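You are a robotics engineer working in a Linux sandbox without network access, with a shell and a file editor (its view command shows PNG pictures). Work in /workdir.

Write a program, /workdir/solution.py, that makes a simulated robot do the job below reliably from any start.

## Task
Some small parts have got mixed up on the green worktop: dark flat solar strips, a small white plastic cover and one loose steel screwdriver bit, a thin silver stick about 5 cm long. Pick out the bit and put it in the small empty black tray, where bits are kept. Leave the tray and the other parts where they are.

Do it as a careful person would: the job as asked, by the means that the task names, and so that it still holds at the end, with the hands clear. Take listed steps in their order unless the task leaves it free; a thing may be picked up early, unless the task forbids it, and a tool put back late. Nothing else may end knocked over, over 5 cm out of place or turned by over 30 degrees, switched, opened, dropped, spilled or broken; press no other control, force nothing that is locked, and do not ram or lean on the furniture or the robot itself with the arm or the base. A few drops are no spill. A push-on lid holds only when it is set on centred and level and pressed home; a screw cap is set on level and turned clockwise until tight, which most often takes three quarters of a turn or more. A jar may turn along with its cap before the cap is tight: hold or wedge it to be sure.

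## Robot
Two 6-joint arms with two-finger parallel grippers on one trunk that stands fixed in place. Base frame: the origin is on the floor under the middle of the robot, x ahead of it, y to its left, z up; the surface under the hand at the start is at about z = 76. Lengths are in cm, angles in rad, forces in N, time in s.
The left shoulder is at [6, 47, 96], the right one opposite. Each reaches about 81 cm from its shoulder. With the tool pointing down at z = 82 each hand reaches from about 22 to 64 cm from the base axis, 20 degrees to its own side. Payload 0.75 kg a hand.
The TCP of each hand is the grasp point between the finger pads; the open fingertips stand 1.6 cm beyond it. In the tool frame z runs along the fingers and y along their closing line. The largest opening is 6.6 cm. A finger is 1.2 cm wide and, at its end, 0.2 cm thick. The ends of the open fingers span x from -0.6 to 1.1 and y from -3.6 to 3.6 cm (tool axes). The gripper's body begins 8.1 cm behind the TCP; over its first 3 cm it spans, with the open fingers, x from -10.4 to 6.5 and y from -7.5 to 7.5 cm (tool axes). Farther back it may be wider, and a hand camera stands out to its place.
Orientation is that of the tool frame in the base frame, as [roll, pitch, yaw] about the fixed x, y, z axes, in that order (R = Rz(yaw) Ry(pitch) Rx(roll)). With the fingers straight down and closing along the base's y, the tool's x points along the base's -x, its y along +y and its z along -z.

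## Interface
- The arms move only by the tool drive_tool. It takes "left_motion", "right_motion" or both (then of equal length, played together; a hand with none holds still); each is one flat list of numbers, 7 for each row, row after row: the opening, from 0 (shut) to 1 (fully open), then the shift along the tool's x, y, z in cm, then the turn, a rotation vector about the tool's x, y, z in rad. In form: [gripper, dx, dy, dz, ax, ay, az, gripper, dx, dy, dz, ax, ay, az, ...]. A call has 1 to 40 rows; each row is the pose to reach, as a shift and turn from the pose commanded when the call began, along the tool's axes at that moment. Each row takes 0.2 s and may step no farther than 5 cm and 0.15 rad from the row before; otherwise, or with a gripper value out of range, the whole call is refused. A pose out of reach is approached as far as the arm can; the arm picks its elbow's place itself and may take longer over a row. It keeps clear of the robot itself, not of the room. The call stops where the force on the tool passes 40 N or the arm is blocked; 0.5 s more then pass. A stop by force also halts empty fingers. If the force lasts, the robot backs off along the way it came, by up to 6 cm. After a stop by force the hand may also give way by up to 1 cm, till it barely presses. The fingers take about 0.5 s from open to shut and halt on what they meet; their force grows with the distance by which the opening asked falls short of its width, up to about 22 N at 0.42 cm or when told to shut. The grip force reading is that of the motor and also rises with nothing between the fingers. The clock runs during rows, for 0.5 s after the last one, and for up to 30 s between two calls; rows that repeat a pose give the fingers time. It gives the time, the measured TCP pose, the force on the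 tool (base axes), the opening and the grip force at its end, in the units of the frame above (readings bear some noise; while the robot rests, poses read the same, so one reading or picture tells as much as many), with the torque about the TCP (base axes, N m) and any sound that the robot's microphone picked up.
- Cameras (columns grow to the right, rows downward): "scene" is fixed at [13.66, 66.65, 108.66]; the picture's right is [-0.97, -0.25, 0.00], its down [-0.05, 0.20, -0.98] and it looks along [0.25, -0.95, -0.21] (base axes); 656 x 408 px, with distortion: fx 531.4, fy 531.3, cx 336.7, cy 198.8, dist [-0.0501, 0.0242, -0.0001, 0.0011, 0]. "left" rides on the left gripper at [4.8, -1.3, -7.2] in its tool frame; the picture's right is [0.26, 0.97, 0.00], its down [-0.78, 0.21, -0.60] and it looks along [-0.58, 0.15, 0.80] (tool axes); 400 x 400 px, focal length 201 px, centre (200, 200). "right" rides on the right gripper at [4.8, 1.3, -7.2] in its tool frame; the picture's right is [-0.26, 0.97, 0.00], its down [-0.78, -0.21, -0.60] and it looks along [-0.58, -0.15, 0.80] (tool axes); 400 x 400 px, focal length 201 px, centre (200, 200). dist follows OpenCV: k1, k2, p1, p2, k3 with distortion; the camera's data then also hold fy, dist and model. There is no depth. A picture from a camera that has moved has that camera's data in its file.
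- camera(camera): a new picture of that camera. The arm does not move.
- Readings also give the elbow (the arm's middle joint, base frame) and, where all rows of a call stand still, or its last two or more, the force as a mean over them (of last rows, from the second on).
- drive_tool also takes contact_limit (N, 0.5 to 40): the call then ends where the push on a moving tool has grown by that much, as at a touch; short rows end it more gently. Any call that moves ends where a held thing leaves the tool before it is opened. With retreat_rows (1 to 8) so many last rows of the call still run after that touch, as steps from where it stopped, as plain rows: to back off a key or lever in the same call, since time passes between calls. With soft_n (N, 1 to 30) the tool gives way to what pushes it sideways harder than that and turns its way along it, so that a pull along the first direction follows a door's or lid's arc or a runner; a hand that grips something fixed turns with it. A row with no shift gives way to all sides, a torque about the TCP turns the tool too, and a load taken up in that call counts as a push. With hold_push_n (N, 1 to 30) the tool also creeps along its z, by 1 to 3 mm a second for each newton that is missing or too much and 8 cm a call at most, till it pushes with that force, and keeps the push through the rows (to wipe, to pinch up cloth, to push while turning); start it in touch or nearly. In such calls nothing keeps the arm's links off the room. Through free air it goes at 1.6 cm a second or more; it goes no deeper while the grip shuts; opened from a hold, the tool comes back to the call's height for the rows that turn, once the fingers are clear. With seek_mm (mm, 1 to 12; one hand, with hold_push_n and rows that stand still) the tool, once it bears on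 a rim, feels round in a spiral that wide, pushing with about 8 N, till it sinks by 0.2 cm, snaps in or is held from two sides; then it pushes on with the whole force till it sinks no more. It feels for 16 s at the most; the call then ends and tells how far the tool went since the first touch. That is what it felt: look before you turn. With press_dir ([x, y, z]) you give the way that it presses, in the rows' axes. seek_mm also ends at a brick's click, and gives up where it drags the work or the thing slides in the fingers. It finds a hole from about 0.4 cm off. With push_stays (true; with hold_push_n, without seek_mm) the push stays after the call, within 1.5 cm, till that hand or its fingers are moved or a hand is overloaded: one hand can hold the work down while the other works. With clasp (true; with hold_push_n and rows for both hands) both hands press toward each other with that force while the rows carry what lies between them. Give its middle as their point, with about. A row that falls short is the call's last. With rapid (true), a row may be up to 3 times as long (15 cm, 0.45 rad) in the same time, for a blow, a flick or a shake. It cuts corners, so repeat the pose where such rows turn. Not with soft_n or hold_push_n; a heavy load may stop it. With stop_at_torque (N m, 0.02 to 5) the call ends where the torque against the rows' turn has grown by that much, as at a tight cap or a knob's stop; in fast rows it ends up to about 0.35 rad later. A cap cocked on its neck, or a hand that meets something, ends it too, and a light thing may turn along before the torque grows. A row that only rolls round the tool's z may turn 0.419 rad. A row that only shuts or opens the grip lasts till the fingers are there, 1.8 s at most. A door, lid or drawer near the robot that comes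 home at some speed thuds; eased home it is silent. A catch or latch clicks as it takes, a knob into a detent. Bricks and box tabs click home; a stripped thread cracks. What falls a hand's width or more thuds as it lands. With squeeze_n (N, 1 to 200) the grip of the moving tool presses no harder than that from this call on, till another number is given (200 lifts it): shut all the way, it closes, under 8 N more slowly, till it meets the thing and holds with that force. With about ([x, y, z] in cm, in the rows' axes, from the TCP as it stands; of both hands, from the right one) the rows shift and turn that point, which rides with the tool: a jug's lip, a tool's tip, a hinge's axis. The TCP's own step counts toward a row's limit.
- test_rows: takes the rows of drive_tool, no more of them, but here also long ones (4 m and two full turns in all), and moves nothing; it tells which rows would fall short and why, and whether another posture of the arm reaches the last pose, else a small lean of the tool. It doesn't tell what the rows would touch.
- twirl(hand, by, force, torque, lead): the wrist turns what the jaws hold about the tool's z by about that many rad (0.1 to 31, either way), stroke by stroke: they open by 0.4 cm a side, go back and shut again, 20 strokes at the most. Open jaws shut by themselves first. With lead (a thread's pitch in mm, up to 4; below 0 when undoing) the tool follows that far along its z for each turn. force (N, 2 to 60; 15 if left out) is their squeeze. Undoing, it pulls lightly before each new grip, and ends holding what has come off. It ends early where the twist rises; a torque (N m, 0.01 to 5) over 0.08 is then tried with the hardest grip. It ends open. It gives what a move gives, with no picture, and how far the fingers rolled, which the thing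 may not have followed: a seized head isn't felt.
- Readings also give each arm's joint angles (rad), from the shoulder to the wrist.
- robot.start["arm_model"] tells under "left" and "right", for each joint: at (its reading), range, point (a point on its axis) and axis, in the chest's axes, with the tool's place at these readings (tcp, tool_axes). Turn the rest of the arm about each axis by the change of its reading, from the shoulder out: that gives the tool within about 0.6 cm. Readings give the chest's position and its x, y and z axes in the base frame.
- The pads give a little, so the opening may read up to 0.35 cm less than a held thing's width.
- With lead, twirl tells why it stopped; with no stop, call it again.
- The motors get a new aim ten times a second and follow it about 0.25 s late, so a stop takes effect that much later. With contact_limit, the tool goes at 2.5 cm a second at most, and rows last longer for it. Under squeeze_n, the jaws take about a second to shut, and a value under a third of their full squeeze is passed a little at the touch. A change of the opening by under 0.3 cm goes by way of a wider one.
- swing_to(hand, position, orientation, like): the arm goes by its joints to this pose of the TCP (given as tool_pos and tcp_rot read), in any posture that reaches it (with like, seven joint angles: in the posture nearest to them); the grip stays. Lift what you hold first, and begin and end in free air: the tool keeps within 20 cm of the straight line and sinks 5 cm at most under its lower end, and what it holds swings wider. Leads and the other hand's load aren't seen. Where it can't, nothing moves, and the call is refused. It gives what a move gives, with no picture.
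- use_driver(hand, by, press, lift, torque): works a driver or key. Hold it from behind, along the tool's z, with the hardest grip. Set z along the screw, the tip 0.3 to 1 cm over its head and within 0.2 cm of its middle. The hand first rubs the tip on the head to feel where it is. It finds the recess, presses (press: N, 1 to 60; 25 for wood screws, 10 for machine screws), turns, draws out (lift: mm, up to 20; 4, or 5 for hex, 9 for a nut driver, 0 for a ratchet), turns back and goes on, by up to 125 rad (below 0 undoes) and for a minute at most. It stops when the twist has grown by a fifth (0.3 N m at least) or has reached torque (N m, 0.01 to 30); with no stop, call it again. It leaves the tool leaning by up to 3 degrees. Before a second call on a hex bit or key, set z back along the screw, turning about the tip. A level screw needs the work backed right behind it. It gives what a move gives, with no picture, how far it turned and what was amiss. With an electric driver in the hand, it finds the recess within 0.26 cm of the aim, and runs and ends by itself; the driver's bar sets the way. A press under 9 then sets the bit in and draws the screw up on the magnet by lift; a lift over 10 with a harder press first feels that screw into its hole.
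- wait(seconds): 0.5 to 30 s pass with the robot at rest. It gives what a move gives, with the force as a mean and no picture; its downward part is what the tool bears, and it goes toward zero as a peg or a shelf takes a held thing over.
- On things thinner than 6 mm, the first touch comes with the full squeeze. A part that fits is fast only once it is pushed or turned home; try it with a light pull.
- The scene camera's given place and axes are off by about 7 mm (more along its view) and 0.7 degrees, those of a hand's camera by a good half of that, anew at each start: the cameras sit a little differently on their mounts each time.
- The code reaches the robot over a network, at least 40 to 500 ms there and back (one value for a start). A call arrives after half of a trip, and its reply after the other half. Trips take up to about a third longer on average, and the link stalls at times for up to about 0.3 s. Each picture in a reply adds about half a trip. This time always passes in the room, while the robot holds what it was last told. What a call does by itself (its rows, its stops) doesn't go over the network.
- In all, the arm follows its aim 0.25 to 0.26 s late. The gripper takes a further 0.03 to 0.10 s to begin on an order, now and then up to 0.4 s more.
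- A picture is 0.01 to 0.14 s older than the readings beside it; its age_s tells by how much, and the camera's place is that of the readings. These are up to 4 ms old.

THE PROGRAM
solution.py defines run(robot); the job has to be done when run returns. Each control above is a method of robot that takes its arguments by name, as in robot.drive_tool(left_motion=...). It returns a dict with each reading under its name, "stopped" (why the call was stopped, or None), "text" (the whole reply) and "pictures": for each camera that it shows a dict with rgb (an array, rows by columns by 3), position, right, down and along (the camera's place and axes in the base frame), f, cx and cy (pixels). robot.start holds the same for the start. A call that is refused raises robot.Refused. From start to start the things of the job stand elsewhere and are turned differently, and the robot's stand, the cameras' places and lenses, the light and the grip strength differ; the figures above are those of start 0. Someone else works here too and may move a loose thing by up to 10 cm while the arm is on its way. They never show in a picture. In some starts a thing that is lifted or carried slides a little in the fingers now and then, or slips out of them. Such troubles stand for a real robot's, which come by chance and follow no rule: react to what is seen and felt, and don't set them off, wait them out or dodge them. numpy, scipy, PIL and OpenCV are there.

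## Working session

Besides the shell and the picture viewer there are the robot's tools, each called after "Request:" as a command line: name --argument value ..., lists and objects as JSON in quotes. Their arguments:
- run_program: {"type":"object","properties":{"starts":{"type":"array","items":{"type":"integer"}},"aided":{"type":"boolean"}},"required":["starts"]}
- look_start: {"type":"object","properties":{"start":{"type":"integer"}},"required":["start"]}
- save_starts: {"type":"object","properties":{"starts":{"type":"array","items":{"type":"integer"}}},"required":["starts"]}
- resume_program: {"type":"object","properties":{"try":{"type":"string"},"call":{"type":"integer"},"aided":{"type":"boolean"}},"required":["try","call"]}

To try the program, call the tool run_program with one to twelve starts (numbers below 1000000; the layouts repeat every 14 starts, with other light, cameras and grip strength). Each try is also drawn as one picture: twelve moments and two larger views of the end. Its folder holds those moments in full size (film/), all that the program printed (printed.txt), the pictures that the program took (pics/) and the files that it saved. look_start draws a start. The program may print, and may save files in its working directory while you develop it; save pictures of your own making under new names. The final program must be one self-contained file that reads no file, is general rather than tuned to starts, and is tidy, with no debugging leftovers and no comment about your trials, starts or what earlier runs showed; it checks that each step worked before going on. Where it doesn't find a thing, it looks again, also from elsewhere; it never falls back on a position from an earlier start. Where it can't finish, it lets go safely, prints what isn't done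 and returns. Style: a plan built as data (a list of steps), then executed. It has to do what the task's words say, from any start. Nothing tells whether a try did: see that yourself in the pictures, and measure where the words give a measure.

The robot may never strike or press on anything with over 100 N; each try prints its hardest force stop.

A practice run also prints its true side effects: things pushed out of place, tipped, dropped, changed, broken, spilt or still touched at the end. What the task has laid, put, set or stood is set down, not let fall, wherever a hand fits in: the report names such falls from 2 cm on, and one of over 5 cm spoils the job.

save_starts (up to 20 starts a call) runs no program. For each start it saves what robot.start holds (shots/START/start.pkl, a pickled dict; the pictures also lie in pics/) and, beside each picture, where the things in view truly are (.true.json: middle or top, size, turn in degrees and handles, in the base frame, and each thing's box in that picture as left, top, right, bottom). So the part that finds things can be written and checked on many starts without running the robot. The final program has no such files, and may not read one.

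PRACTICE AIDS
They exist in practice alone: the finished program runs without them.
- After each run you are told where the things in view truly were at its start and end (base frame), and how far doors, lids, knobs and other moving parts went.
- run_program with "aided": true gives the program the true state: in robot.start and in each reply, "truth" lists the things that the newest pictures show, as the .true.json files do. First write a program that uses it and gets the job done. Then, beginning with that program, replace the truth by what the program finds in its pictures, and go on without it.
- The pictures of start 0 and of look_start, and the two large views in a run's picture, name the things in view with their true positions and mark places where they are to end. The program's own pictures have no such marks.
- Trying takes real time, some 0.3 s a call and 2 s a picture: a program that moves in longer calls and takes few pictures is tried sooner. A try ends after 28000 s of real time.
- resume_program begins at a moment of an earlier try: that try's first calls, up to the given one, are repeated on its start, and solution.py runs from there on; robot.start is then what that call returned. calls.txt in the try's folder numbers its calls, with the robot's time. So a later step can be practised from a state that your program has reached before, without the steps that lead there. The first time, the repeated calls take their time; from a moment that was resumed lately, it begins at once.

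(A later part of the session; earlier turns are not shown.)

```bash
cd /workdir && ls && cat build.sh && wc -l src/*.py && cat src/a_head.py src/b_vision.py
```

```text
build.sh
chk.py
dsheet.py
kin.py
maps.py
pics
runs
sheet.py
shots
solution.py
src
start0
sub.py
t2.py
tab.py
testvis.py
tips.py
tips2.py
tplan.py
truecam.py
ttray.py
vis.py
#!/bin/sh
cd /workdir
cat src/a_head.py src/b_vision.py src/c_arm.py src/d_job.py > vis.py
if [ "$1" = dev ]; then cat vis.py src/z_dev.py > solution.py; else cp vis.py solution.py; fi
python -c "import solution"
  114 src/a_head.py
  265 src/b_vision.py
  239 src/c_arm.py
  253 src/d_job.py
   52 src/z_dev.py
  923 total
"""Pick the loose screwdriver bit off the worktop and set it down in the black tray.

Lengths are in cm, angles in rad. The hand cameras do all the finding. The arm's
readings are only roughly true, so every target is measured again from close by,
relative to the fingers, and every height is finally taken by a light touch.
"""
from dataclasses import dataclass
from itertools import product

import cv2
import numpy as np
from scipy.ndimage import map_coordinates, uniform_filter1d
from scipy.optimize import least_squares
from scipy.spatial.transform import Rotation

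# The things
TABLE_Z = 76.0
WORK_AREA = ((20.0, 60.0), (-34.0, 34.0))
BIT_LENGTH, BIT_RADIUS = 5.0, 0.17
TRAY_SIZE = np.array([7.5, 6.0])
TRAY_HEIGHT, TRAY_WALL, TRAY_FLOOR = 2.2, 0.3, 0.4
TRAY_INSIDE = TRAY_SIZE - 2 * TRAY_WALL

# The hand, in tool axes. A finger's y counts outward from its pad.
SIDES = {"left": 1, "right": -1}
FULL_OPENING = 6.6
FINGERS_DOWN = np.diag([-1.0, 1.0, -1.0])
CAMERA_PLACE = np.array([4.8, 1.3, -7.2])
CAMERA_RIGHT = np.array([-0.256, 0.967, 0.0])
CAMERA_ALONG = np.array([-0.577, -0.152, 0.803])
GRIP_POINT = np.array([0.65, 0.0, 1.46])
FINGER_END = np.array([[0.8, 0.0, 1.6], [-0.2, 0.0, 1.6]])
FINGER_TAPER = np.array([[0.19, 0.45, -1.0], [-0.33, 0.45, -1.0]])
FINGER_OUTLINE = np.array([[1.39, 1.58, -1.5], [0.81, 0.02, 1.65],
                           [-0.11, -0.07, 1.43], [-1.15, 0.23, -1.5]])
FINGER_HULLS = (
    np.array([[0.85, 0, 1.65], [-0.2, 0, 1.65], [1.75, 2.6, -3.4], [-2.2, 0.3, -5.0], [2.0, 0.2, -5.0]]),
    np.array([[2.35, 0.25, -3.3], [2.35, 2.0, -3.3], [2.9, 0.25, -4.4], [2.9, 2.2, -4.4],
              [2.9, 2.6, -6.5], [-1.0, 0.25, -7.0], [-2.2, 0.25, -5.0]]),
)
BODY_CORNERS = np.array([[x, y, -8.1] for x in (-10.4, 6.5) for y in (-7.5, 7.5)])
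WRIST = np.array([0.0, 0.0, -20.0])

# The arm: distance from shoulder to wrist, and the lag of its six soft joints
EASY_REACH, LOOK_REACH, MAX_REACH = 54.5, 56.0, 57.5
JOINT_SAG = np.array([0, 24, 5, 0, 2, 0]) / 1000
JOINT_PLAY = np.array([3, 21, 7, 3, 4, 4]) / 1000
PLAY_ONSET = 0.002
TOUCH_STEP = 0.25

# Heights of the fingertips over the worktop, openings, and cm per row
LOOK_HEIGHT, CARRY_HEIGHT, RIM_HEIGHT, LAST_HEIGHT = 9.0, 3.5, 3.0, 0.9
PICK_OPENINGS, NARROW_OPENING = (2.6, 2.0, 1.4), 1.0
HELD_WIDTH = (0.08, 0.7)
FREE_PACE, CARRY_PACE, NEAR_PACE = 2.2, 1.4, 0.9

# Places to watch the worktop from: x, y to the hand's own side, height, inward turn, pitch
SURVEY_POSES = [(30.5, 13, 24, 0.45, 0.3), (27, 15, 20, 0.6, 0.1), (40, 14, 20, 0.45, 0.3),
                (33, 22, 22, 0.0, 0.25), (42, 22, 18, 1.3, 0.25)]
PARK_POSE = (34, 29, 24, 1.3, 0.25)

FAINT, SURE = 0.3, 0.55
MAX_CORRECTIONS, MAX_SETBACKS = 5, 14


class Setback(Exception):
    """A step's check failed; the plan goes on from the step named by `resume`."""

    def __init__(self, reason, resume="free the hands"):
        super().__init__(reason)
        self.resume = resume


@dataclass
class Thing:
    """Where a thing was seen: its middle, the heading of its long side, and how clearly."""
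    xy: np.ndarray
    yaw: float
    score: float
    length: float = 0.0
    base_z: float = TABLE_Z

    def local(self, points):
        return (np.asarray(points) - self.xy) @ plane_turn(self.yaw)

    def ends(self):
        return self.xy + np.outer([-0.5, 0.5], self.length * heading(self.yaw))


def heading(yaw):
    return np.array([np.cos(yaw), np.sin(yaw)])


def plane_turn(yaw):
    return np.array([heading(yaw), heading(yaw + np.pi / 2)]).T


def line_angle(angle):
    """The same undirected line's angle, between -90 and 90 degrees."""
    return (angle + np.pi / 2) % np.pi - np.pi / 2


def unit(vectors):
    return vectors / np.linalg.norm(vectors, axis=-1, keepdims=True)


def both_fingers(points, opening):
    return [(points + [0, opening / 2, 0]) * [1, side, 1] for side in (-1, 1)]


def sample(image, pixels, outside=0.0):
    return map_coordinates(image, [pixels[..., 1], pixels[..., 0]], order=1, cval=outside)


# ---------------------------------------------------------------- seeing

class Mount:
    """How a camera sits on its hand; refined from where the fingers show in its pictures."""

    def __init__(self, side):
        mirror = np.array([1, -SIDES[side], 1])
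        right, along = unit(CAMERA_RIGHT * mirror * mirror[1]), unit(CAMERA_ALONG * mirror)
        self.axes = np.column_stack([right, np.cross(along, right), along])
        self.given = CAMERA_PLACE * mirror
        self.place = self.given

    def project(self, points, picture, place=None):
        seen = (points - (self.place if place is None else place)) @ self.axes
        return seen[..., :2] / seen[..., 2:] * picture["f"] + [picture["cx"] - 0.5, picture["cy"] - 0.5]

    def calibrate(self, picture):
        """Fit the camera's place to the outline of the wide open fingers."""
        light = cv2.GaussianBlur(picture["rgb"][..., 1].astype(np.float32), (0, 0), 0.8)
        level = np.median(light[60:170, 150:250])
        light = np.minimum(light / level, 1)
        points, tangents = [], []
        for turn, outline in zip((1, -1), both_fingers(FINGER_OUTLINE, FULL_OPENING)):
            for a, b, count in zip(outline, outline[1:], (24, 4, 24)):
                points += list(a + np.linspace(0.05, 0.95, count)[:, None] * (b - a))
                tangents += [turn * (b - a)] * count
        points, tangents, best = np.array(points), np.array(tangents), self.given
        for span, count, gap in ((1.4, 15, 4.0), (0.24, 7, 2.0), (0.08, 7, 1.5)):
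            places = best + np.array(list(product(np.linspace(-span, span, count), repeat=3)))[:, None]
            pixels = self.project(points, picture, places)
            along = unit(self.project(points + 0.01 * tangents, picture, places) - pixels)
            outward = gap * along[..., ::-1] * [1, -1]
            contrast = (sample(light, pixels + outward) - sample(light, pixels - outward)).mean(axis=1)
            best = places[contrast.argmax(), 0]
        if contrast.max() > 0.15:
            self.place = best

    def clear_of_fingers(self, picture, opening):
        clear = np.ones(picture["rgb"].shape[:2], np.uint8)
        for hull in FINGER_HULLS:
            for points in both_fingers(hull, opening):
                pixels = np.round(self.project(points, picture)).astype(np.int32)
                cv2.fillConvexPoly(clear, cv2.convexHull(pixels), 0)
        return cv2.erode(clear, np.ones((5, 5), np.uint8)).astype(np.float32)


class View:
    """One picture of a hand camera, with its pose and the colour maps drawn from it."""

    def __init__(self, picture, mount, opening):
        self.axes = np.column_stack([picture["right"], picture["down"], picture["along"]])
        self.tool_rot = self.axes @ mount.axes.T
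        self.tool_pos = picture["position"] - self.tool_rot @ mount.given
        self.place = self.tool_pos + self.tool_rot @ mount.place
        self.grip = self.tool_pos + self.tool_rot @ GRIP_POINT
        self.lens = np.array([[picture["f"], 0, picture["cx"] - 0.5],
                              [0, picture["f"], picture["cy"] - 0.5], [0, 0, 1]])
        self.clear = mount.clear_of_fingers(picture, opening)

        rgb = picture["rgb"].astype(np.float32)
        red, green, blue = cv2.split(cv2.GaussianBlur(rgb, (0, 0), 1.0))
        chroma = green - (red + blue) / 2
        tint = chroma / (green + 10)
        worktop = (self.clear > 0) & (tint > 0.1) & (tint < 0.4) & (green < 170)
        level, worktop_tint = 85.0, 0.22
        if worktop.sum() > 500:
            level, worktop_tint = np.median(green[worktop]), np.median(tint[worktop])
        self.red = cv2.GaussianBlur(rgb[..., 0], (0, 0), 0.6) / level
        self.bright = np.maximum(np.maximum(red, green), blue) / level
        self.chroma = np.clip(chroma / (worktop_tint * level), 0, 1.3)
        self.green = np.clip((tint / worktop_tint - 0.1) / 0.55, 0, 1)
        vivid = (self.bright > 1.3) & (np.minimum(red, blue) < 0.5 * level * self.bright)
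        self.vivid = vivid.astype(np.float32)
        navy = np.clip(((blue - green) / (blue + 10) - 0.12) / 0.12, 0, 1)
        self.grey = (1 - self.green) * (1 - navy) * np.clip((1.9 - self.bright) / 0.4, 0, 1)

    def project(self, points):
        seen = (points - self.place) @ self.axes @ self.lens.T
        return seen[..., :2] / np.maximum(seen[..., 2:], 1e-3)

    def on_plane(self, xy, z):
        return self.project(np.concatenate([xy, np.full(xy.shape[:-1] + (1,), z)], axis=-1))

    def top_view(self, images, grid, z):
        """The images resampled at a grid of places on a level plane."""
        pixels = np.clip(self.on_plane(grid, z), -10, 1e4).astype(np.float32)
        return [cv2.remap(image, pixels, None, cv2.INTER_LINEAR) for image in images]


def plane_grid(middle, yaw, half_length, half_width, step):
    """Places on a turned rectangle; columns run along its heading."""
    along, across = (step * np.arange(-round(h / step), round(h / step) + 1) for h in (half_length, half_width))
    return middle + along[None, :, None] * heading(yaw) + across[:, None, None] * heading(yaw + np.pi / 2)


def search_window(near, radius):
    """Middle and half sizes of the square round `near`, or of the whole work area."""
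    if near is None:
        return np.mean(WORK_AREA, axis=1), np.ptp(WORK_AREA, axis=1) / 2
    return np.asarray(near), np.array([radius, radius])


def ridge(image, gap):
    """How much brighter each row is than the rows `gap` away on both sides."""
    return image - np.maximum(np.roll(image, gap, axis=0), np.roll(image, -gap, axis=0))


def bright_run(profile, seed, threshold, bridge):
    """First and last index of the stretch over `threshold` round `seed`; short gaps are bridged."""
    lit = np.flatnonzero(profile > threshold)
    if not len(lit):
        return seed, seed
    runs = np.split(lit, np.flatnonzero(np.diff(lit) > bridge) + 1)
    run = min(runs, key=lambda r: np.abs(r - seed).min())
    return run[0], run[-1]


def find_bit(view, near=None, radius=12.0, base_z=TABLE_Z):
    """The clearest bright thin line of the bit's length, or None."""
    z, step = base_z + BIT_RADIUS, 0.125
    middle, half = search_window(near, radius)
    candidates = []
    for yaw in np.arange(0, np.pi, np.pi / 30):
        turn = np.abs(plane_turn(yaw))
        grid = plane_grid(middle, yaw, *(half @ turn + 4), step)
        red, bright, clear, vivid = view.top_view((view.red, view.bright, view.clear, view.vivid), grid, z)
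        line = np.clip(ridge(red, 5), -0.2, 1.0) * clear
        beside_glare = np.maximum(np.roll(bright, 7, axis=0), np.roll(bright, -7, axis=0)) > 1.7
        line[beside_glare] = 0
        halves = cv2.blur(line, (17, 1))
        beyond = cv2.blur(np.maximum(line, 0), (9, 1))
        score = (np.minimum(np.roll(halves, 9, axis=1), np.roll(halves, -9, axis=1))
                 - np.maximum(np.roll(beyond, 31, axis=1), np.roll(beyond, -31, axis=1)))
        score[(np.abs(grid - middle) > half).any(axis=-1) | (cv2.blur(vivid, (41, 25)) > 0.1)] = 0
        best = np.unravel_index(score.argmax(), score.shape)
        candidates.append(Thing(grid[best], yaw, float(score[best])))
    for rough in sorted(candidates, key=lambda c: -c.score)[:6]:
        bit = measure_bit(view, rough, base_z) if rough.score > FAINT else None
        if bit:
            return bit
    return None


def measure_bit(view, rough, base_z):
    """Fit the axis and the ends of a line; None unless it is silver and as long as the bit."""
    xy, yaw, step = rough.xy, rough.yaw, 0.05
    for _ in range(2):
        grid = plane_grid(xy, yaw, 4.5, 1.0, step)
        red, green, clear = view.top_view((view.red, view.green, view.clear), grid, base_z + BIT_RADIUS)
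        line = np.maximum(ridge(red, 11) * clear, 0)[13:-13]
        profile = uniform_filter1d(line.max(axis=0), 3)
        seed = len(profile) // 2
        contrast = np.median(profile[seed - 40:seed + 40])
        first, last = bright_run(profile, seed, max(0.3 * contrast, 0.1), 10)
        if last - first < 40:
            return None
        weights = np.maximum(line - 0.5 * line.max(axis=0), 0)[:, first:last + 1] + 1e-9
        places = grid[13:-13, first:last + 1]
        spine = (places * weights[..., None]).sum(axis=0) / weights.sum(axis=0)[:, None]
        dx, dy, x, y = cv2.fitLine(spine.astype(np.float32), cv2.DIST_HUBER, 0.05, 0.01, 0.01).ravel()
        yaw = line_angle(np.arctan2(dy, dx))
        span = (spine - [x, y]) @ heading(yaw)
        xy = np.array([x, y]) + heading(yaw) * (span.max() + span.min()) / 2
    length = float(np.ptp(span))
    greenness = np.average(green[13:-13, first:last + 1], weights=weights)
    if not 0.72 < length / BIT_LENGTH < 1.3 or (greenness > 0.75 and contrast < 0.6):
        return None
    return Thing(xy, yaw, rough.score, length, base_z)


def find_tray(view, near=None, radius=14.0):
    """The best dark grey box of the tray's size, or None."""
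    step, z = 0.25, TABLE_Z + TRAY_HEIGHT
    middle, half = search_window(near, radius)
    inner, outline, outer = (tuple(int(n) // 2 * 2 + 1 for n in (TRAY_SIZE + grow) / step)
                             for grow in (-0.5, 1.0, 3.5))
    evidence = (2 * view.grey - 1) * view.clear
    candidates = []
    for yaw in np.arange(0, np.pi, np.pi / 24):
        grid = plane_grid(middle, yaw, *(half @ np.abs(plane_turn(yaw)) + 6), step)
        (top,) = view.top_view((evidence,), grid, z)
        inside, covered, wide = (cv2.boxFilter(top, -1, size, normalize=False) for size in (inner, outline, outer))
        score = 0.6 * inside / np.prod(inner) - 0.4 * (wide - covered) / (np.prod(outer) - np.prod(outline))
        score[(np.abs(grid - middle) > half).any(axis=-1) | (inside < 0.25 * np.prod(inner))] = 0
        best = np.unravel_index(score.argmax(), score.shape)
        candidates.append(Thing(grid[best], yaw, float(score[best])))
    candidates.sort(key=lambda c: -c.score)
    rough = [c for c in candidates[:3] if c.score > FAINT]
    rough += [Thing(c.xy, c.yaw + np.pi / 2, c.score) for c in rough[:1]]
    fits = [tray for tray in (measure_tray(view, c) for c in rough) if tray]
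    return max(fits, key=lambda tray: tray.score, default=None)


def tray_points(local, pose):
    """Points of the tray's own frame in the base frame; pose is x, y, yaw and its foot's z."""
    return np.concatenate([local[..., :2] @ plane_turn(pose[2]).T + pose[:2], local[..., 2:] + pose[3]], axis=-1)


def tray_silhouette(view, pose):
    """Points along the tray's outline in this view (tray frame), with outward picture normals."""
    corners = np.array(list(product((-0.5, 0.5), (-0.5, 0.5), (0, 1)))) * [*TRAY_SIZE, TRAY_HEIGHT]
    pixels = view.project(tray_points(corners, pose))
    hull = cv2.convexHull(pixels.astype(np.float32), returnPoints=False).ravel()
    points, normals = [], []
    for a, b in zip(hull, np.roll(hull, -1)):
        if corners[a, 2] == corners[b, 2]:
            normal = unit(pixels[b] - pixels[a])[::-1] * [1, -1]
            normal *= np.sign(normal @ (pixels[a] - pixels.mean(axis=0)))
            points += list(corners[a] + np.linspace(0.1, 0.9, 20)[:, None] * (corners[b] - corners[a]))
            normals += [normal] * 20
    return np.array(points), np.array(normals)


def measure_tray(view, rough):
    """Fit the tray's outline to the edges between grey and green; None if they do not match."""
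    pose = np.array([*rough.xy, rough.yaw, TABLE_Z])
    bounds = np.array([-1, 1])[:, None] * [np.inf, np.inf, np.inf, 0.9] + [0, 0, 0, TABLE_Z]
    scale = view.lens[0, 0] / np.linalg.norm(np.append(rough.xy, TABLE_Z + TRAY_HEIGHT) - view.place)
    gap = max(1.5, 0.17 * scale)
    colour = cv2.GaussianBlur((view.chroma + 2 * view.green) / 3, (0, 0), gap / 3)
    for reach in np.maximum(scale * np.array([1.3, 0.9, 0.5, 0.3, 0.2]), 3):
        points, normals = tray_silhouette(view, pose)
        pixels = view.project(tray_points(points, pose))
        trail = pixels[:, None] + np.arange(-reach, reach, 0.25)[:, None] * normals[:, None]
        outside, inside = trail + gap * normals[:, None], trail - gap * normals[:, None]
        edge = ((sample(colour, outside) - sample(colour, inside))
                * sample(view.clear, outside) * sample(view.clear, inside) * (1 - sample(view.vivid, outside)))
        found = edge.max(axis=1) > 0.2
        if found.sum() < 20:
            return None
        edges = trail[np.arange(len(trail)), edge.argmax(axis=1)][found]

        def misfit(trial):
            apart = ((view.project(tray_points(points[found], trial)) - edges) * normals[found]).sum(axis=1)
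            return np.append(apart, [*(trial[:2] - rough.xy) / 3, (trial[3] - TABLE_Z) * 2])

        pose = least_squares(misfit, pose, bounds=bounds, loss="cauchy", f_scale=max(1.0, reach / 4)).x
    matched = np.abs(misfit(pose)[:-3]) < max(1.5, 0.2 * scale)
    visible = (sample(view.clear, pixels) > 0.5).sum()
    spread = np.linalg.svd(normals[found][matched], compute_uv=False) if matched.sum() > 2 else [0]
    floor = plane_grid(pose[:2], pose[2], *(TRAY_INSIDE / 2), 0.25)
    grey, clear = view.top_view((view.grey, view.clear), floor, pose[3] + TRAY_HEIGHT)
    filled = (grey * clear).sum() / max(clear.sum(), 1)
    if matched.sum() < max(24, 0.55 * visible) or spread[-1] < 2 or filled < 0.7:
        return None
    return Thing(pose[:2], line_angle(pose[2]), filled * matched.sum() / len(points), TRAY_SIZE[0], pose[3])


def held_bit_offset(view, axis):
    """How far the held bit's middle lies from the grip point along `axis` (tool axes), or None.

    `axis` points away from the camera; the end on the camera's side is the one in sight.
    """
    step, out = 0.04, np.arange(0.7, 5.6, 0.04)
    across = np.arange(-0.72, 0.73, step)
    points = GRIP_POINT - out[None, :, None] * axis + across[:, None, None] * [0, 1, 0]
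    pixels = view.project(view.tool_pos + points @ view.tool_rot.T)
    line = ridge(sample(view.red, pixels), 8) + 0.3 * ridge(1 - sample(view.green, pixels), 8)
    profile = uniform_filter1d(line[12:-12].max(axis=0), 3)
    first, last = bright_run(profile, 10, 0.14, 8)
    if out[first] > 1.5 or last - first < 8 or out[last] > BIT_LENGTH + 0.3:
        return None
    return BIT_LENGTH / 2 - out[last]
```

```bash
cd /workdir && cat src/c_arm.py
```

```text
# ---------------------------------------------------------------- moving

def tool_rotation(attitude):
    """Fingers down, then leaned along the heading (pitch), across it (roll) and turned (yaw)."""
    return Rotation.from_euler("ZXY", np.asarray(attitude) * [1, 1, -1]).as_matrix() @ FINGERS_DOWN


def rotation_vector(matrix):
    return Rotation.from_matrix(matrix).as_rotvec()


class Chain:
    """The kinematics of an arm's six turning joints, in the base frame."""

    def __init__(self, start, side):
        model, chest = start["arm_model"][side], np.array(start["chest position"])
        self.used = [i for i, axis in enumerate(model["axis"]) if np.linalg.norm(axis) > 0.5]
        self.zero = np.array(model["at"])[self.used]
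        self.points = np.array(model["point"])[self.used] + chest
        self.axes = unit(np.array(model["axis"])[self.used])
        self.tool_pos = np.array(model["tcp"]) + chest
        self.tool_rot = Rotation.from_matrix(np.array(model["tool_axes"]).T).as_matrix()
        self.shoulder = self.points[1]

    def forward(self, joints):
        """The tool's position and rotation, and the Jacobian."""
        rot, shift, axes, points = np.eye(3), np.zeros(3), [], []
        turns = Rotation.from_rotvec(self.axes * (joints - self.zero)[:, None]).as_matrix()
        for axis, point, turn in zip(self.axes, self.points, turns):
            axes.append(rot @ axis)
            points.append(rot @ point + shift)
            shift, rot = shift + rot @ (point - turn @ point), rot @ turn
        pos, axes = rot @ self.tool_pos + shift, np.array(axes)
        return pos, rot @ self.tool_rot, np.vstack([np.cross(axes, pos - points).T, axes.T])

    def inverse(self, pos, rot, joints):
        for _ in range(40):
            at, turned, jacobian = self.forward(joints)
            error = np.append(pos - at, rotation_vector(rot @ turned.T))
            if np.abs(error).max() < 1e-4:
                return joints
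            change = np.linalg.lstsq(jacobian, error, rcond=None)[0]
            joints = joints + change * min(1, 0.3 / np.abs(change).max())
        raise Setback("the arm cannot get there")

    def stretch(self, grip, rot):
        """The distance from shoulder to wrist; takes one pose or many."""
        return np.linalg.norm(grip + rot @ (WRIST - GRIP_POINT) - self.shoulder, axis=-1)


class Arm:
    """One arm, steered by its grip point and attitude (yaw, roll, pitch).

    Each soft joint trails its command by a sag and by a play that changes sides with its
    direction. The commands lead by both, so that the hand follows straight lines.
    """

    def __init__(self, robot, side):
        self.robot, self.side, self.sign = robot, side, SIDES[side]
        self.chain = Chain(robot.start, side)
        self.read(robot.start)
        self.resync()
        self.opening = self.width
        self.mount = Mount(side)
        if self.width > FULL_OPENING - 0.1:
            self.mount.calibrate(robot.start["pictures"][side])

    def read(self, reply):
        self.width = reply[f"{self.side}_grip_width"]
        self.lift_force = (reply.get(f"{self.side}_mean force") or reply[f"{self.side}_ft_force"])[2]
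        pos = np.array(reply[f"{self.side}_tool_pos"])
        self.rot = Rotation.from_euler("xyz", reply[f"{self.side}_tcp_rot"]).as_matrix()
        self.joints = self.chain.inverse(pos, self.rot, np.array(reply[f"{self.side}_joint angles"])[self.chain.used])
        self.grip = pos + self.rot @ GRIP_POINT
        self.attitude = Rotation.from_matrix(self.rot @ FINGERS_DOWN).as_euler("ZXY") * [1, 1, -1]

    def resync(self):
        self.sag, self.play = JOINT_SAG, np.zeros(6)
        self.command, self.wanted = self.joints - self.sag, self.joints

    @property
    def height(self):
        return self.grip[2] - TABLE_Z - BIT_RADIUS

    @property
    def holding(self):
        return self.opening == 0 and HELD_WIDTH[0] < self.width < HELD_WIDTH[1]

    def drive(self, commands, rest=2):
        """Go through the joint commands, then rest for some rows."""
        pos, rot, _ = self.chain.forward(self.command)
        rows = []
        for command in [*commands, *[commands[-1]] * rest]:
            at, turned, _ = self.chain.forward(command)
            rows += [min(self.opening / FULL_OPENING, 1), *rot.T @ (at - pos), *rotation_vector(rot.T @ turned)]
        try:
            reply = self.robot.drive_tool(**{f"{self.side}_motion": [float(value) for value in rows]})
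        except self.robot.Refused as refusal:
            raise Setback(f"a move was refused: {refusal}") from refusal
        self.command = commands[-1]
        self.read(reply)
        if reply["stopped"] or "out of reach" in reply["text"]:
            self.resync()
            raise Setback(reply["stopped"] or "a pose was out of reach")

    def lead(self, grip, attitude):
        """The joint command that brings the hand from the last wanted pose to this one."""
        rot = tool_rotation(attitude)
        joints = self.chain.inverse(grip - rot @ GRIP_POINT, rot, self.wanted)
        change = joints - self.wanted
        self.play = np.clip(self.play + change / PLAY_ONSET, -1, 1)
        self.wanted = joints
        return joints - self.sag + JOINT_PLAY * self.play

    def move(self, grip, attitude=None, pace=FREE_PACE):
        """A straight move, `pace` cm a row; afterwards the joints' sag is taken anew."""
        start = np.append(self.grip, self.attitude)
        goal = np.append(grip, self.attitude if attitude is None else attitude)
        way = goal - start
        count = int(max(np.linalg.norm(way[:3]) / pace, np.abs(way[3:]).sum() / 0.06)) + 1
        for chunk in np.array_split(np.arange(1, count + 1), -(-count // 30)):
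            self.wanted = self.joints
            self.drive([self.lead(*np.split(start + way * k / count, 2)) for k in chunk])
        self.sag = self.joints - self.command + JOINT_PLAY * self.play

    def rise_to(self, height):
        if self.height < height - 0.5:
            self.move(self.grip + [0, 0, height - self.height], pace=NEAR_PACE)

    def set_opening(self, opening):
        self.opening = opening
        self.drive([self.command], rest=5)

    def touch_down(self):
        """Sink in small steps until the fingertips bear lightly on something; gives that height."""
        self.wanted = self.joints
        goal, attitude, free_force, lag = self.grip.copy(), self.attitude, 5.0, 0.0
        while self.height > -1.5:
            before = self.grip[2]
            goal[2] -= TOUCH_STEP
            self.drive([self.lead(goal, attitude)])
            if before - self.grip[2] > 0.8 * TOUCH_STEP:
                free_force, lag = max(self.lift_force, 5.0), self.grip[2] - goal[2]
                continue
            behind = self.grip[2] - goal[2] - lag
            if (behind > 0.2 and self.lift_force > free_force + 1.8) or behind > 0.9:
                return self.height
        raise Setback("the fingers met nothing where the surface should be")

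    def ease_off(self):
        """Take the push off the fingertips without lifting them."""
        self.play = np.zeros(6)
        self.drive([self.joints - self.sag])

    def look(self):
        return View(self.robot.camera(camera=self.side)["pictures"][self.side], self.mount, self.width)

    def look_at(self, xy, attitude, height, pace=FREE_PACE):
        """Look down on a place from `height`, or from as near to it as the arm reaches with ease."""
        self.rise_to(height - 0.5)
        grip = over(xy - 0.7 * height * np.tan(attitude[2]) * heading(attitude[0]), height)
        while self.chain.stretch(grip, tool_rotation(attitude)) > LOOK_REACH:
            grip[:2] += 0.25 * unit(self.chain.shoulder[:2] - grip[:2])
        self.move(grip, attitude, pace)
        return self.look()

    def watch_from(self, x, y, height, turn, pitch):
        self.rise_to(LOOK_HEIGHT)
        self.opening = FULL_OPENING
        self.move(over([x, self.sign * y], height), [-self.sign * turn, 0, pitch])


def over(xy, height):
    """The grip point's place when the fingertips are `height` over the worktop."""
    return np.append(xy, TABLE_Z + BIT_RADIUS + height)


def bit_axis(rot, yaw):
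    """The level line of heading `yaw`, in tool axes."""
    return np.append(heading(yaw), 0) @ rot


# ---------------------------------------------------------------- planning

@dataclass
class Pose:
    xy: np.ndarray
    attitude: np.ndarray
    cost: float


def posture_cost(chain, grips, rots):
    """Grows as the arm nears full stretch and as the gripper's body nears the worktop."""
    stretch = chain.stretch(grips, rots)
    body = ((BODY_CORNERS - GRIP_POINT) @ rots[:, 2].T).min(axis=0)
    cost = 0.5 * np.maximum(stretch - EASY_REACH, 0) + 0.4 * np.maximum(5.0 - body, 0)
    return np.where((stretch > MAX_REACH) | (body < 2.5), np.inf, cost)


def tray_fit(tray, rots, axes, offset):
    """For each rotation: the grip's place that centres bit and fingers in the tray, and the room left."""
    points = [(offset + end * BIT_LENGTH / 2) * axes for end in (-1, 1)]
    for tips, taper in zip(both_fingers(FINGER_END + [0, 0.05, 0], NARROW_OPENING), both_fingers(FINGER_TAPER, 0)):
        for tip, edge in zip(tips - GRIP_POINT, taper):
            tip, edge = rots @ tip, rots @ edge
            points += [tip, tip + edge * (TRAY_HEIGHT - TRAY_FLOOR - tip[:, 2:]) / edge[:, 2:]]
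    local = np.array(points)[..., :2] @ plane_turn(tray.yaw)
    low, high = local.min(axis=0), local.max(axis=0)
    return tray.xy - (low + high) / 2 @ plane_turn(tray.yaw).T, (TRAY_INSIDE - high + low).min(axis=1) / 2


def plan_place(chain, tray, axis, offset, yaw):
    """The best pose to set down a bit held along `axis` (tool axes), coming from heading `yaw`."""
    pitch = np.arctan2(axis[2], -axis[0])
    attitudes = np.array(list(product(np.radians(np.arange(-120, 121, 4)), np.linspace(-0.5, 0.5, 21),
                                      pitch + np.array([0, 0.08, 0.16]))))
    rots = tool_rotation(attitudes)
    places, room = tray_fit(tray, rots, rots @ axis, offset)
    grips = np.column_stack([places, np.full(len(places), TABLE_Z + TRAY_FLOOR)])
    cost = (posture_cost(chain, grips, rots) + np.where(room < 0.3, np.inf, 5 * np.maximum(1.1 - room, 0))
            + np.abs(attitudes - [yaw, 0, pitch]) @ [0.2, 1.5, 4.0])
    best = cost.argmin()
    return Pose(places[best], attitudes[best], cost[best])


def plan_pick(chain, bit, tray):
    """The pose to take the bit in that also suits setting it down in the tray."""
    best = Pose(bit.xy, np.zeros(3), np.inf)
    for yaw, pitch in product(bit.yaw + np.array([-np.pi, 0, np.pi]), np.arange(0.15, 0.66, 0.05)):
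        if abs(yaw) < np.radians(120):
            attitudes = np.array([[yaw, roll, pitch] for roll in np.linspace(-0.2, 0.2, 9)])
            rots = tool_rotation(attitudes)
            cost = (posture_cost(chain, over(bit.xy, 0), rots) + np.abs(attitudes) @ [0.2, 6.0, 2.0]
                    + min(plan_place(chain, tray, bit_axis(rots[0], yaw), 0.0, yaw).cost, 20))
            if cost.min() < best.cost:
                best = Pose(bit.xy, attitudes[cost.argmin()], cost.min())
    return best
```

```bash
cd /workdir && cat src/d_job.py src/z_dev.py; cat ttray.py; cat sub.py
```

```text
def free_grip(view, bit):
    """The widest opening, and the place along the bit, at which both fingers meet bare worktop."""
    for opening, shift in product(PICK_OPENINGS, (0.0, -1.0, 1.0)):
        grid = plane_grid(bit.xy + shift * heading(bit.yaw), bit.yaw, 1.0, opening / 2 + 0.9, 0.1)
        (green,) = view.top_view((view.green,), grid, TABLE_Z)
        if (green[np.abs(bit.local(grid)[..., 1]) > 0.55] < 0.3).mean() < 0.06:
            return opening, shift
    return PICK_OPENINGS[-1], 0.0


def lies_in(view, bit, tray):
    """Whether both ends of the bit show on the tray's floor, through its opening."""
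    ends = np.column_stack([bit.ends(), [bit.base_z + BIT_RADIUS] * 2])
    sight = ends - view.place
    crossings = [view.place + sight * (tray.base_z + rise - view.place[2]) / sight[:, 2:]
                 for rise in (TRAY_FLOOR + BIT_RADIUS, TRAY_HEIGHT)]
    return bool((np.abs(tray.local(np.array(crossings)[..., :2])) < TRAY_SIZE / 2).all())


def clearest(things):
    return max(filter(None, things), key=lambda thing: thing.score, default=None)


def has_moved(before, now):
    return np.linalg.norm(now.xy - before.xy) > 3.0 or abs(line_angle(now.yaw - before.yaw)) > 0.3


# ---------------------------------------------------------------- the job

class Job:
    """What is known so far, and the steps of the plan. Each step checks its own outcome."""

    def __init__(self, robot):
        self.arms = [Arm(robot, side) for side in SIDES]
        self.arm, self.other = self.arms
        self.bit = self.tray = self.pick = self.place = None
        self.shift = self.offset = 0.0
        self.axis = None

    def free_hands(self):
        """Set a bit that is still held back where it was taken, and lift both hands clear."""
        if self.arm.holding:
            self.arm.rise_to(CARRY_HEIGHT)
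            self.arm.move(over(self.pick.xy, RIM_HEIGHT), self.pick.attitude, CARRY_PACE)
            self.arm.touch_down()
            self.let_go()
        for arm in self.arms:
            arm.rise_to(LOOK_HEIGHT)

    def survey(self):
        """Look with both hands, from one pair of places after another, till bit and tray are seen."""
        bits, trays = [], []
        for pose in SURVEY_POSES:
            for arm in sorted(self.arms, key=lambda arm: arm.sign * arm.grip[1]):
                arm.watch_from(*pose)
            for view in [arm.look() for arm in self.arms]:
                bits.append(find_bit(view))
                trays.append(find_tray(view))
            self.bit, self.tray = clearest(bits), clearest(trays)
            if self.bit and self.tray and min(self.bit.score, self.tray.score) > SURE:
                return
        if not (self.bit and self.tray):
            raise Setback(f"the {'tray' if self.bit else 'bit'} was not found")

    def choose_hand(self):
        picks = {arm: plan_pick(arm.chain, self.bit, self.tray) for arm in self.arms}
        self.arm, self.other = sorted(self.arms, key=lambda arm: picks[arm].cost)
        self.pick = picks[self.arm]
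        if np.isinf(self.pick.cost):
            raise Setback("neither hand reaches the bit")
        self.other.watch_from(*PARK_POSE)

    def see_bit(self, view, radius, resume):
        """Take the bit's place anew, with its heading along the hand's."""
        bit = find_bit(view, self.bit.xy, radius, self.bit.base_z)
        if not bit:
            raise Setback("the bit is not where it was", resume)
        bit.yaw = self.arm.attitude[0] + line_angle(bit.yaw - self.arm.attitude[0])
        moved, self.bit = has_moved(self.bit, bit), bit
        if moved:
            raise Setback("the bit has been moved", "choose a hand")

    def hover(self):
        self.arm.opening = FULL_OPENING
        view = self.arm.look_at(self.pick.xy, self.pick.attitude, LOOK_HEIGHT)
        self.see_bit(view, 12.0, "free the hands")
        tray = find_tray(view, self.tray.xy)
        if tray and tray.score > SURE:
            self.tray = tray
        if tray and lies_in(view, self.bit, tray):
            raise Setback("the bit lies in the tray already", "check")
        self.arm.opening, self.shift = free_grip(view, self.bit)
        self.pick = plan_pick(self.arm.chain, self.bit, self.tray)
        if np.isinf(self.pick.cost):
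            raise Setback("the bit is out of this hand's reach", "choose a hand")

    def aim_at_bit(self, height, tolerance):
        arm, pick = self.arm, self.pick
        for _ in range(MAX_CORRECTIONS):
            pick.xy = self.bit.xy + self.shift * heading(self.bit.yaw)
            pick.attitude[0] += line_angle(self.bit.yaw - pick.attitude[0])
            arm.move(over(pick.xy, height), pick.attitude, NEAR_PACE)
            self.see_bit(arm.look(), 3.5, "hover")
            along, across = self.bit.local(arm.grip[:2]) - [self.shift, 0]
            if np.hypot(along / 2, across) < tolerance and abs(self.bit.yaw - arm.attitude[0]) < 0.1:
                return
        raise Setback("the fingers do not line up with the bit", "hover")

    def touch_worktop(self):
        arm = self.arm
        if arm.touch_down() > TRAY_FLOOR + 0.8:
            raise Setback("the fingers landed on something", "hover")
        self.see_bit(arm.look(), 3.5, "hover")
        along, across = self.bit.local(arm.grip[:2])
        if abs(across) > arm.width / 2 - 0.2 or abs(along) > 1.8:
            raise Setback("the bit is not between the fingers", "hover")
        self.offset = -along

    def grip(self):
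        arm, opening = self.arm, self.arm.opening
        arm.ease_off()
        arm.set_opening(NARROW_OPENING)
        arm.touch_down()
        arm.set_opening(0)
        if not arm.holding:
            arm.set_opening(opening)
            raise Setback("the fingers did not shut on the bit", "hover")
        self.axis = bit_axis(arm.rot, arm.attitude[0])

    def check_hold(self, view=None):
        """The bit must still be in the fingers; a picture tells how far it has slid."""
        if not self.arm.holding:
            raise Setback("the bit slipped out")
        offset = view and held_bit_offset(view, self.axis)
        if offset is not None:
            self.offset = offset

    def lift(self):
        self.arm.rise_to(CARRY_HEIGHT)
        self.check_hold(self.arm.look())

    def plan_place(self):
        self.place = plan_place(self.arm.chain, self.tray, self.axis, self.offset, self.arm.attitude[0])
        if np.isinf(self.place.cost):
            raise Setback("the tray is out of reach with this hold")

    def carry(self):
        self.plan_place()
        view = self.arm.look_at(self.place.xy, self.place.attitude, CARRY_HEIGHT, CARRY_PACE)
        self.check_hold(view)
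        tray = find_tray(view, self.tray.xy) or find_tray(self.other.look(), self.tray.xy)
        if not tray:
            raise Setback("the tray is not where it was")
        moved, self.tray = has_moved(self.tray, tray), tray
        if moved:
            raise Setback("the tray has been moved", "carry")
        self.plan_place()

    def aim_at_tray(self, height, tolerance):
        arm, place = self.arm, self.place
        for _ in range(MAX_CORRECTIONS):
            arm.move(over(place.xy, height), place.attitude, NEAR_PACE)
            view = arm.look()
            self.check_hold(view)
            tray = measure_tray(view, self.tray)
            if not tray or has_moved(self.tray, tray):
                raise Setback("the tray is not under the hand", "carry")
            self.tray = tray
            (place.xy,), _ = tray_fit(tray, arm.rot[None], (arm.rot @ self.axis)[None], self.offset)
            if np.linalg.norm(place.xy - arm.grip[:2]) < tolerance:
                return
        raise Setback("the bit does not line up with the tray", "carry")

    def let_go(self):
        self.arm.ease_off()
        self.arm.set_opening(NARROW_OPENING)
        if self.arm.width < HELD_WIDTH[1]:
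            raise Setback("the fingers did not open")

    def set_down(self):
        if self.arm.touch_down() > TRAY_FLOOR + 0.9:
            raise Setback("the hand stopped short of the tray's floor", "carry")
        self.let_go()
        self.arm.rise_to(LOOK_HEIGHT)

    def check(self):
        """Look into the tray, from other sides if need be, till the bit is seen lying in it."""
        arm = self.arm
        outward = self.tray.xy - arm.chain.shoulder[:2]
        facing = np.arctan2(outward[1], outward[0])
        for attitude in (arm.attitude, *([facing + turn, 0, 0.2] for turn in (0, -0.8, 0.8))):
            view = arm.look_at(self.tray.xy, attitude, LOOK_HEIGHT)
            tray = find_tray(view, self.tray.xy)
            bit = tray and find_bit(view, tray.xy, 4.0, tray.base_z + TRAY_FLOOR)
            if bit and lies_in(view, bit, tray):
                return
        raise Setback("the bit is not seen lying in the tray")

    def withdraw(self):
        for arm in self.arms:
            arm.watch_from(*PARK_POSE)


PLAN = [
    ("free the hands", Job.free_hands),
    ("survey", Job.survey),
    ("choose a hand", Job.choose_hand),
    ("hover", Job.hover),
    ("aim at the bit", Job.aim_at_bit, RIM_HEIGHT, 0.6),
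    ("straddle the bit", Job.aim_at_bit, LAST_HEIGHT, 0.4),
    ("touch the worktop", Job.touch_worktop),
    ("grip", Job.grip),
    ("lift", Job.lift),
    ("carry", Job.carry),
    ("aim at the tray", Job.aim_at_tray, RIM_HEIGHT, 0.4),
    ("enter the tray", Job.aim_at_tray, TRAY_FLOOR + LAST_HEIGHT, 0.5),
    ("set down", Job.set_down),
    ("check", Job.check),
    ("withdraw", Job.withdraw),
]
WIND_UP = [
    ("free the hands", Job.free_hands),
    ("withdraw", Job.withdraw),
]


def execute(plan, job, setbacks_allowed):
    """Run the steps in order, going back after a setback. Tells whether the plan got to its end."""
    names = [step[0] for step in plan]
    index = 0
    while index < len(plan):
        name, action, *arguments = plan[index]
        try:
            action(job, *arguments)
            index += 1
        except Setback as setback:
            print(f"{name}: {setback}")
            setbacks_allowed -= 1
            if setbacks_allowed < 0:
                return False
            index = names.index(setback.resume)
    return True


def run(robot):
    job = Job(robot)
    if execute(PLAN, job, MAX_SETBACKS):
        print("Done: the bit lies in the tray.")
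    else:
        execute(WIND_UP, job, 3)
        print("Not done: the bit has not been seen lying in the tray.")


# ======== dev logging
import pickle as _pk
np.set_printoptions(suppress=True, precision=2, linewidth=200)
_LOG=[];_TXT=[];_ST={'step':''}
def _p(*a): _TXT.append(' '.join(str(x) for x in a))
class _Proxy:
    def __init__(s,r): s._r=r;s.start=r.start;s.Refused=r.Refused
    def __getattr__(s,n):
        def f(**k):
            r=getattr(s._r,n)(**k);_ST['r']=r
            if 'time_s' in r:_ST['t']=r['time_s']
            _LOG.append(dict(call=n,kw=k,r=r,step=_ST['step']));return r
        return f
def _wrap(o,n,after):
    f=getattr(o,n) if not isinstance(o,dict) else o[n]
    def g(*a,**k):
        r=f(*a,**k);after(r,*a,**k);return r
    if isinstance(o,dict):o[n]=g
    else:setattr(o,n,g)
def _mv(r,s,grip,attitude=None,pace=None):
    _p('   move',s.side,'#',len(_LOG),'t',_ST['t'],np.array(grip),'err',s.grip-grip,'att',s.attitude,'e',None if attitude is None else s.attitude-attitude,'lag',((s.joints-s.command)*1000).round(),'play',s.play.round(1),'Fz',s.lift_force,'w',s.width,'d %.1f'%s.chain.stretch(s.grip,s.rot))
_wrap(Arm,'move',_mv)
def _dr(r,s,commands,rest=2):
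    _LOG[-1].update(q=s.joints,cmd=s.command,play=s.play,side=s.side,n=len(commands))
    if len(commands)==1:_p('      row h %.2f'%s.height,s.grip[:2],'Fz',s.lift_force,'w',s.width)
_wrap(Arm,'drive',_dr)
def _th(n):
    def f(r,v,*a,**k):
        _p('     ',n,None if r is None else (r.xy,round(np.degrees(r.yaw)),'s %.2f L %.1f z %.1f'%(r.score,r.length,r.base_z-76)));_LOG[-1].setdefault('det',[]).append((n,r and dict(vars(r))))
    return f
for _n in('find_bit','find_tray','measure_tray'):_wrap(globals(),_n,_th(_n))
_wrap(globals(),'held_bit_offset',lambda r,*a:_p('      offset',r))
_wrap(globals(),'free_grip',lambda r,*a:_p('      free',r))
def _lk(r,s):
    _LOG[-1].update(side=s.side,width=s.width,mount=s.mount.place)
    T=_ST['r'].get('truth')
    if T:_p('      truth',[(t['name'],t['centre'],t['yaw']) for t in T if t['name'] in('spare bit','bit box')])
_wrap(Arm,'look',_lk)
def _step(n,f):
    def g(*a):
        _ST['step']=n;_p(n)
        try:f(*a)
        except Setback as e:_p('  SETBACK',e);raise
    return g
PLAN=[(s[0],_step(s[0],s[1]),*s[2:]) for s in PLAN]
_run=run
def run(robot):
    try:_run(_Proxy(robot))
    finally:
        open('dev.txt','w').write('\n'.join(_TXT)+'\n');_pk.dump(_LOG,open('log.pkl','wb'))
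import pickle,sys,glob
from testvis import *
ims=[];n=bad=0
for run in sys.argv[1:]:
    L=pickle.load(open('runs/'+run+'/log.pkl','rb'))
    ref=[t for e in L if e['step'] in('aim at the tray','enter the tray') for k,t in e.get('det',[]) if t and k=='measure_tray']
    xy=np.median([t['xy'] for t in ref],axis=0);yaw=ref[-1]['yaw'];out=[]
    side=[e['side'] for e in L if e['step']=='grip'][-1]
    for i,e in enumerate(L):
        if e['call']=='camera' and e['side']==side and e['step'] in('carry','aim at the tray','enter the tray','check'):
            h=e['side'];p=e['r']['pictures'][h];m=Mount(h);m.place=e['mount'];v=View(p,m,e['width'])
            a=find_tray(v,xy) if e['step'] in('carry','check') else measure_tray(v,Thing(xy+[.4,-.4],yaw+.05,1))
            n+=1;b=not a or np.linalg.norm(a.xy-xy)>.6 or abs(line_angle(a.yaw-yaw))>.1;bad+=b
            out.append(f"{i+1}{e['step'][0]}:"+(f"{(a.xy-xy).round(1)} {np.degrees(line_angle(a.yaw-yaw)):.0f} s{a.score:.2f} z{a.base_z-76:.1f}" if a else 'NONE'))
            if b: ims.append(draw(p,v,None,a,f'{run} {i+1}'))
    print(run,' | '.join(out[:14]))
print(n,bad)
if ims:sheet(ims[:20],'pics/sheet.png')
def sub(f,*pairs):
    s=open(f).read()
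    for a,b in pairs:
        assert s.count(a)==1,(f,a,s.count(a))
        s=s.replace(a,b)
    open(f,'w').write(s)
```

```bash
cd /workdir && ls runs && sed -i "s/side=\[e\['side'\] for e in L if e\['step'\]=='grip'\]\[-1\]/side=[e['side'] for e in L if e['step']=='lift' and e['call']=='camera'][-1]/" ttray.py && ./build.sh dev && python ttray.py 006_start0 006_start4 006_start12 007_start1 007_start2 007_start3 007_start5 007_start6 007_start7
```

```text
002_start0
003_start1
003_start2
003_start3
006_start0
006_start12
006_start4
007_start1
007_start2
007_start3
007_start5
007_start6
007_start7
008_start1
009_start1
010_start1
006_start0 25c:[ 0.  -0.1] 0 s0.57 z-0.3 | 28c:[0.4 0.4] -0 s0.66 z-0.9 | 30c:[ 0.1 -0.1] -0 s0.54 z-0.4 | 33a:[ 0.  -0.1] 0 s0.65 z-0.4 | 35a:[ 0.1 -0.1] 0 s0.57 z-0.4 | 37e:[ 0.1 -0.1] -0 s0.52 z-0.3 | 49c:[ 0.5 -0.2] 0 s0.80 z-0.8
006_start4 62c:[ 0.5 -0. ] -1 s0.66 z-0.5 | 64a:[0.4 0. ] -0 s0.58 z-0.4 | 66e:[0.5 0.1] 1 s0.35 z-0.3 | 77c:[ 0.6 -0.4] -1 s0.70 z-0.8
006_start12 23c:[0.2 0.1] 1 s0.71 z-0.2 | 25a:[ 0.1 -0. ] 0 s0.67 z-0.2 | 27e:[ 0.1 -0.1] 0 s0.54 z-0.2 | 40c:[0.6 0.2] 1 s0.89 z-0.6
007_start1 60c:[ 0.2 -0. ] -0 s0.57 z-0.3 | 62a:[ 0.1 -0. ] -0 s0.63 z-0.3 | 64e:[ 0.2 -0. ] -0 s0.51 z-0.3 | 74c:[0.2 0.3] -1 s0.94 z-0.8
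007_start2 25c:NONE | 28c:[0.  0.5] -0 s0.65 z-0.4 | 31a:[-0.   0.5] -1 s0.64 z-0.3 | 33a:[-0.1  0.3] -0 s0.47 z-0.2 | 35e:[-0.3  0.8] -0 s0.40 z-0.2 | 38c:[-0.1  0.3] 0 s0.60 z-0.2 | 40a:[-0.1  0.2] -0 s0.51 z-0.2 | 42e:[-0.2  0.5] 2 s0.44 z-0.1 | 45c:[-0.2  0.3] 1 s0.49 z-0.1 | 47a:[-0.1  0.2] -0 s0.58 z-0.2 | 49e:[-0.2  0.6] -0 s0.38 z-0.2 | 52c:[-0.1  0.3] -0 s0.49 z-0.1 | 54a:[-0.1  0.2] 0 s0.54 z-0.1 | 56e:[-0.2  0.6] -0 s0.42 z-0.1
007_start3 24c:[0.1 0. ] -0 s0.65 z-0.2 | 26a:[0.2 0. ] -0 s0.62 z-0.2 | 28e:[0.2 0. ] -0 s0.52 z-0.1 | 38c:[ 0.1 -0.3] 0 s0.91 z-0.3
007_start5 24c:[0.1 0.3] 1 s0.62 z0.2 | 27c:[0.1 0.3] 1 s0.50 z0.3 | 29c:[0.1 0.4] 1 s0.58 z0.2 | 31a:[0.1 0. ] -0 s0.62 z0.2 | 33a:[0.2 0.2] 0 s0.58 z0.2 | 35e:[0.2 0.2] 1 s0.53 z0.2 | 38c:[0.3 0.6] -0 s0.53 z0.2 | 41a:[0.4 0.7] 1 s0.52 z0.1 | 43c:[0.1 0.4] 1 s0.48 z0.2 | 45c:[0.2 0.5] 0 s0.56 z0.2 | 48c:[0.1 0.5] 1 s0.51 z-0.0 | 50c:[0.2 0.4] 0 s0.59 z0.1 | 53c:[0.1 0.4] 1 s0.50 z0.1 | 55c:[0.2 0.3] 1 s0.61 z0.1
007_start6 27c:[-0.1 -0.2] 0 s0.54 z-0.4 | 29a:[0.1 0. ] 0 s0.59 z-0.4 | 31e:[ 0.  -0.1] -0 s0.50 z-0.3 | 42c:[-0.   0.3] 0 s0.91 z-0.9
007_start7 26c:[0.1 0. ] -0 s0.65 z-0.4 | 28a:[ 0.1 -0. ] 0 s0.61 z-0.3 | 30e:[ 0.2 -0.1] 0 s0.59 z-0.3 | 40c:[0.  0.2] -0 s0.95 z-0.7
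72 8
```

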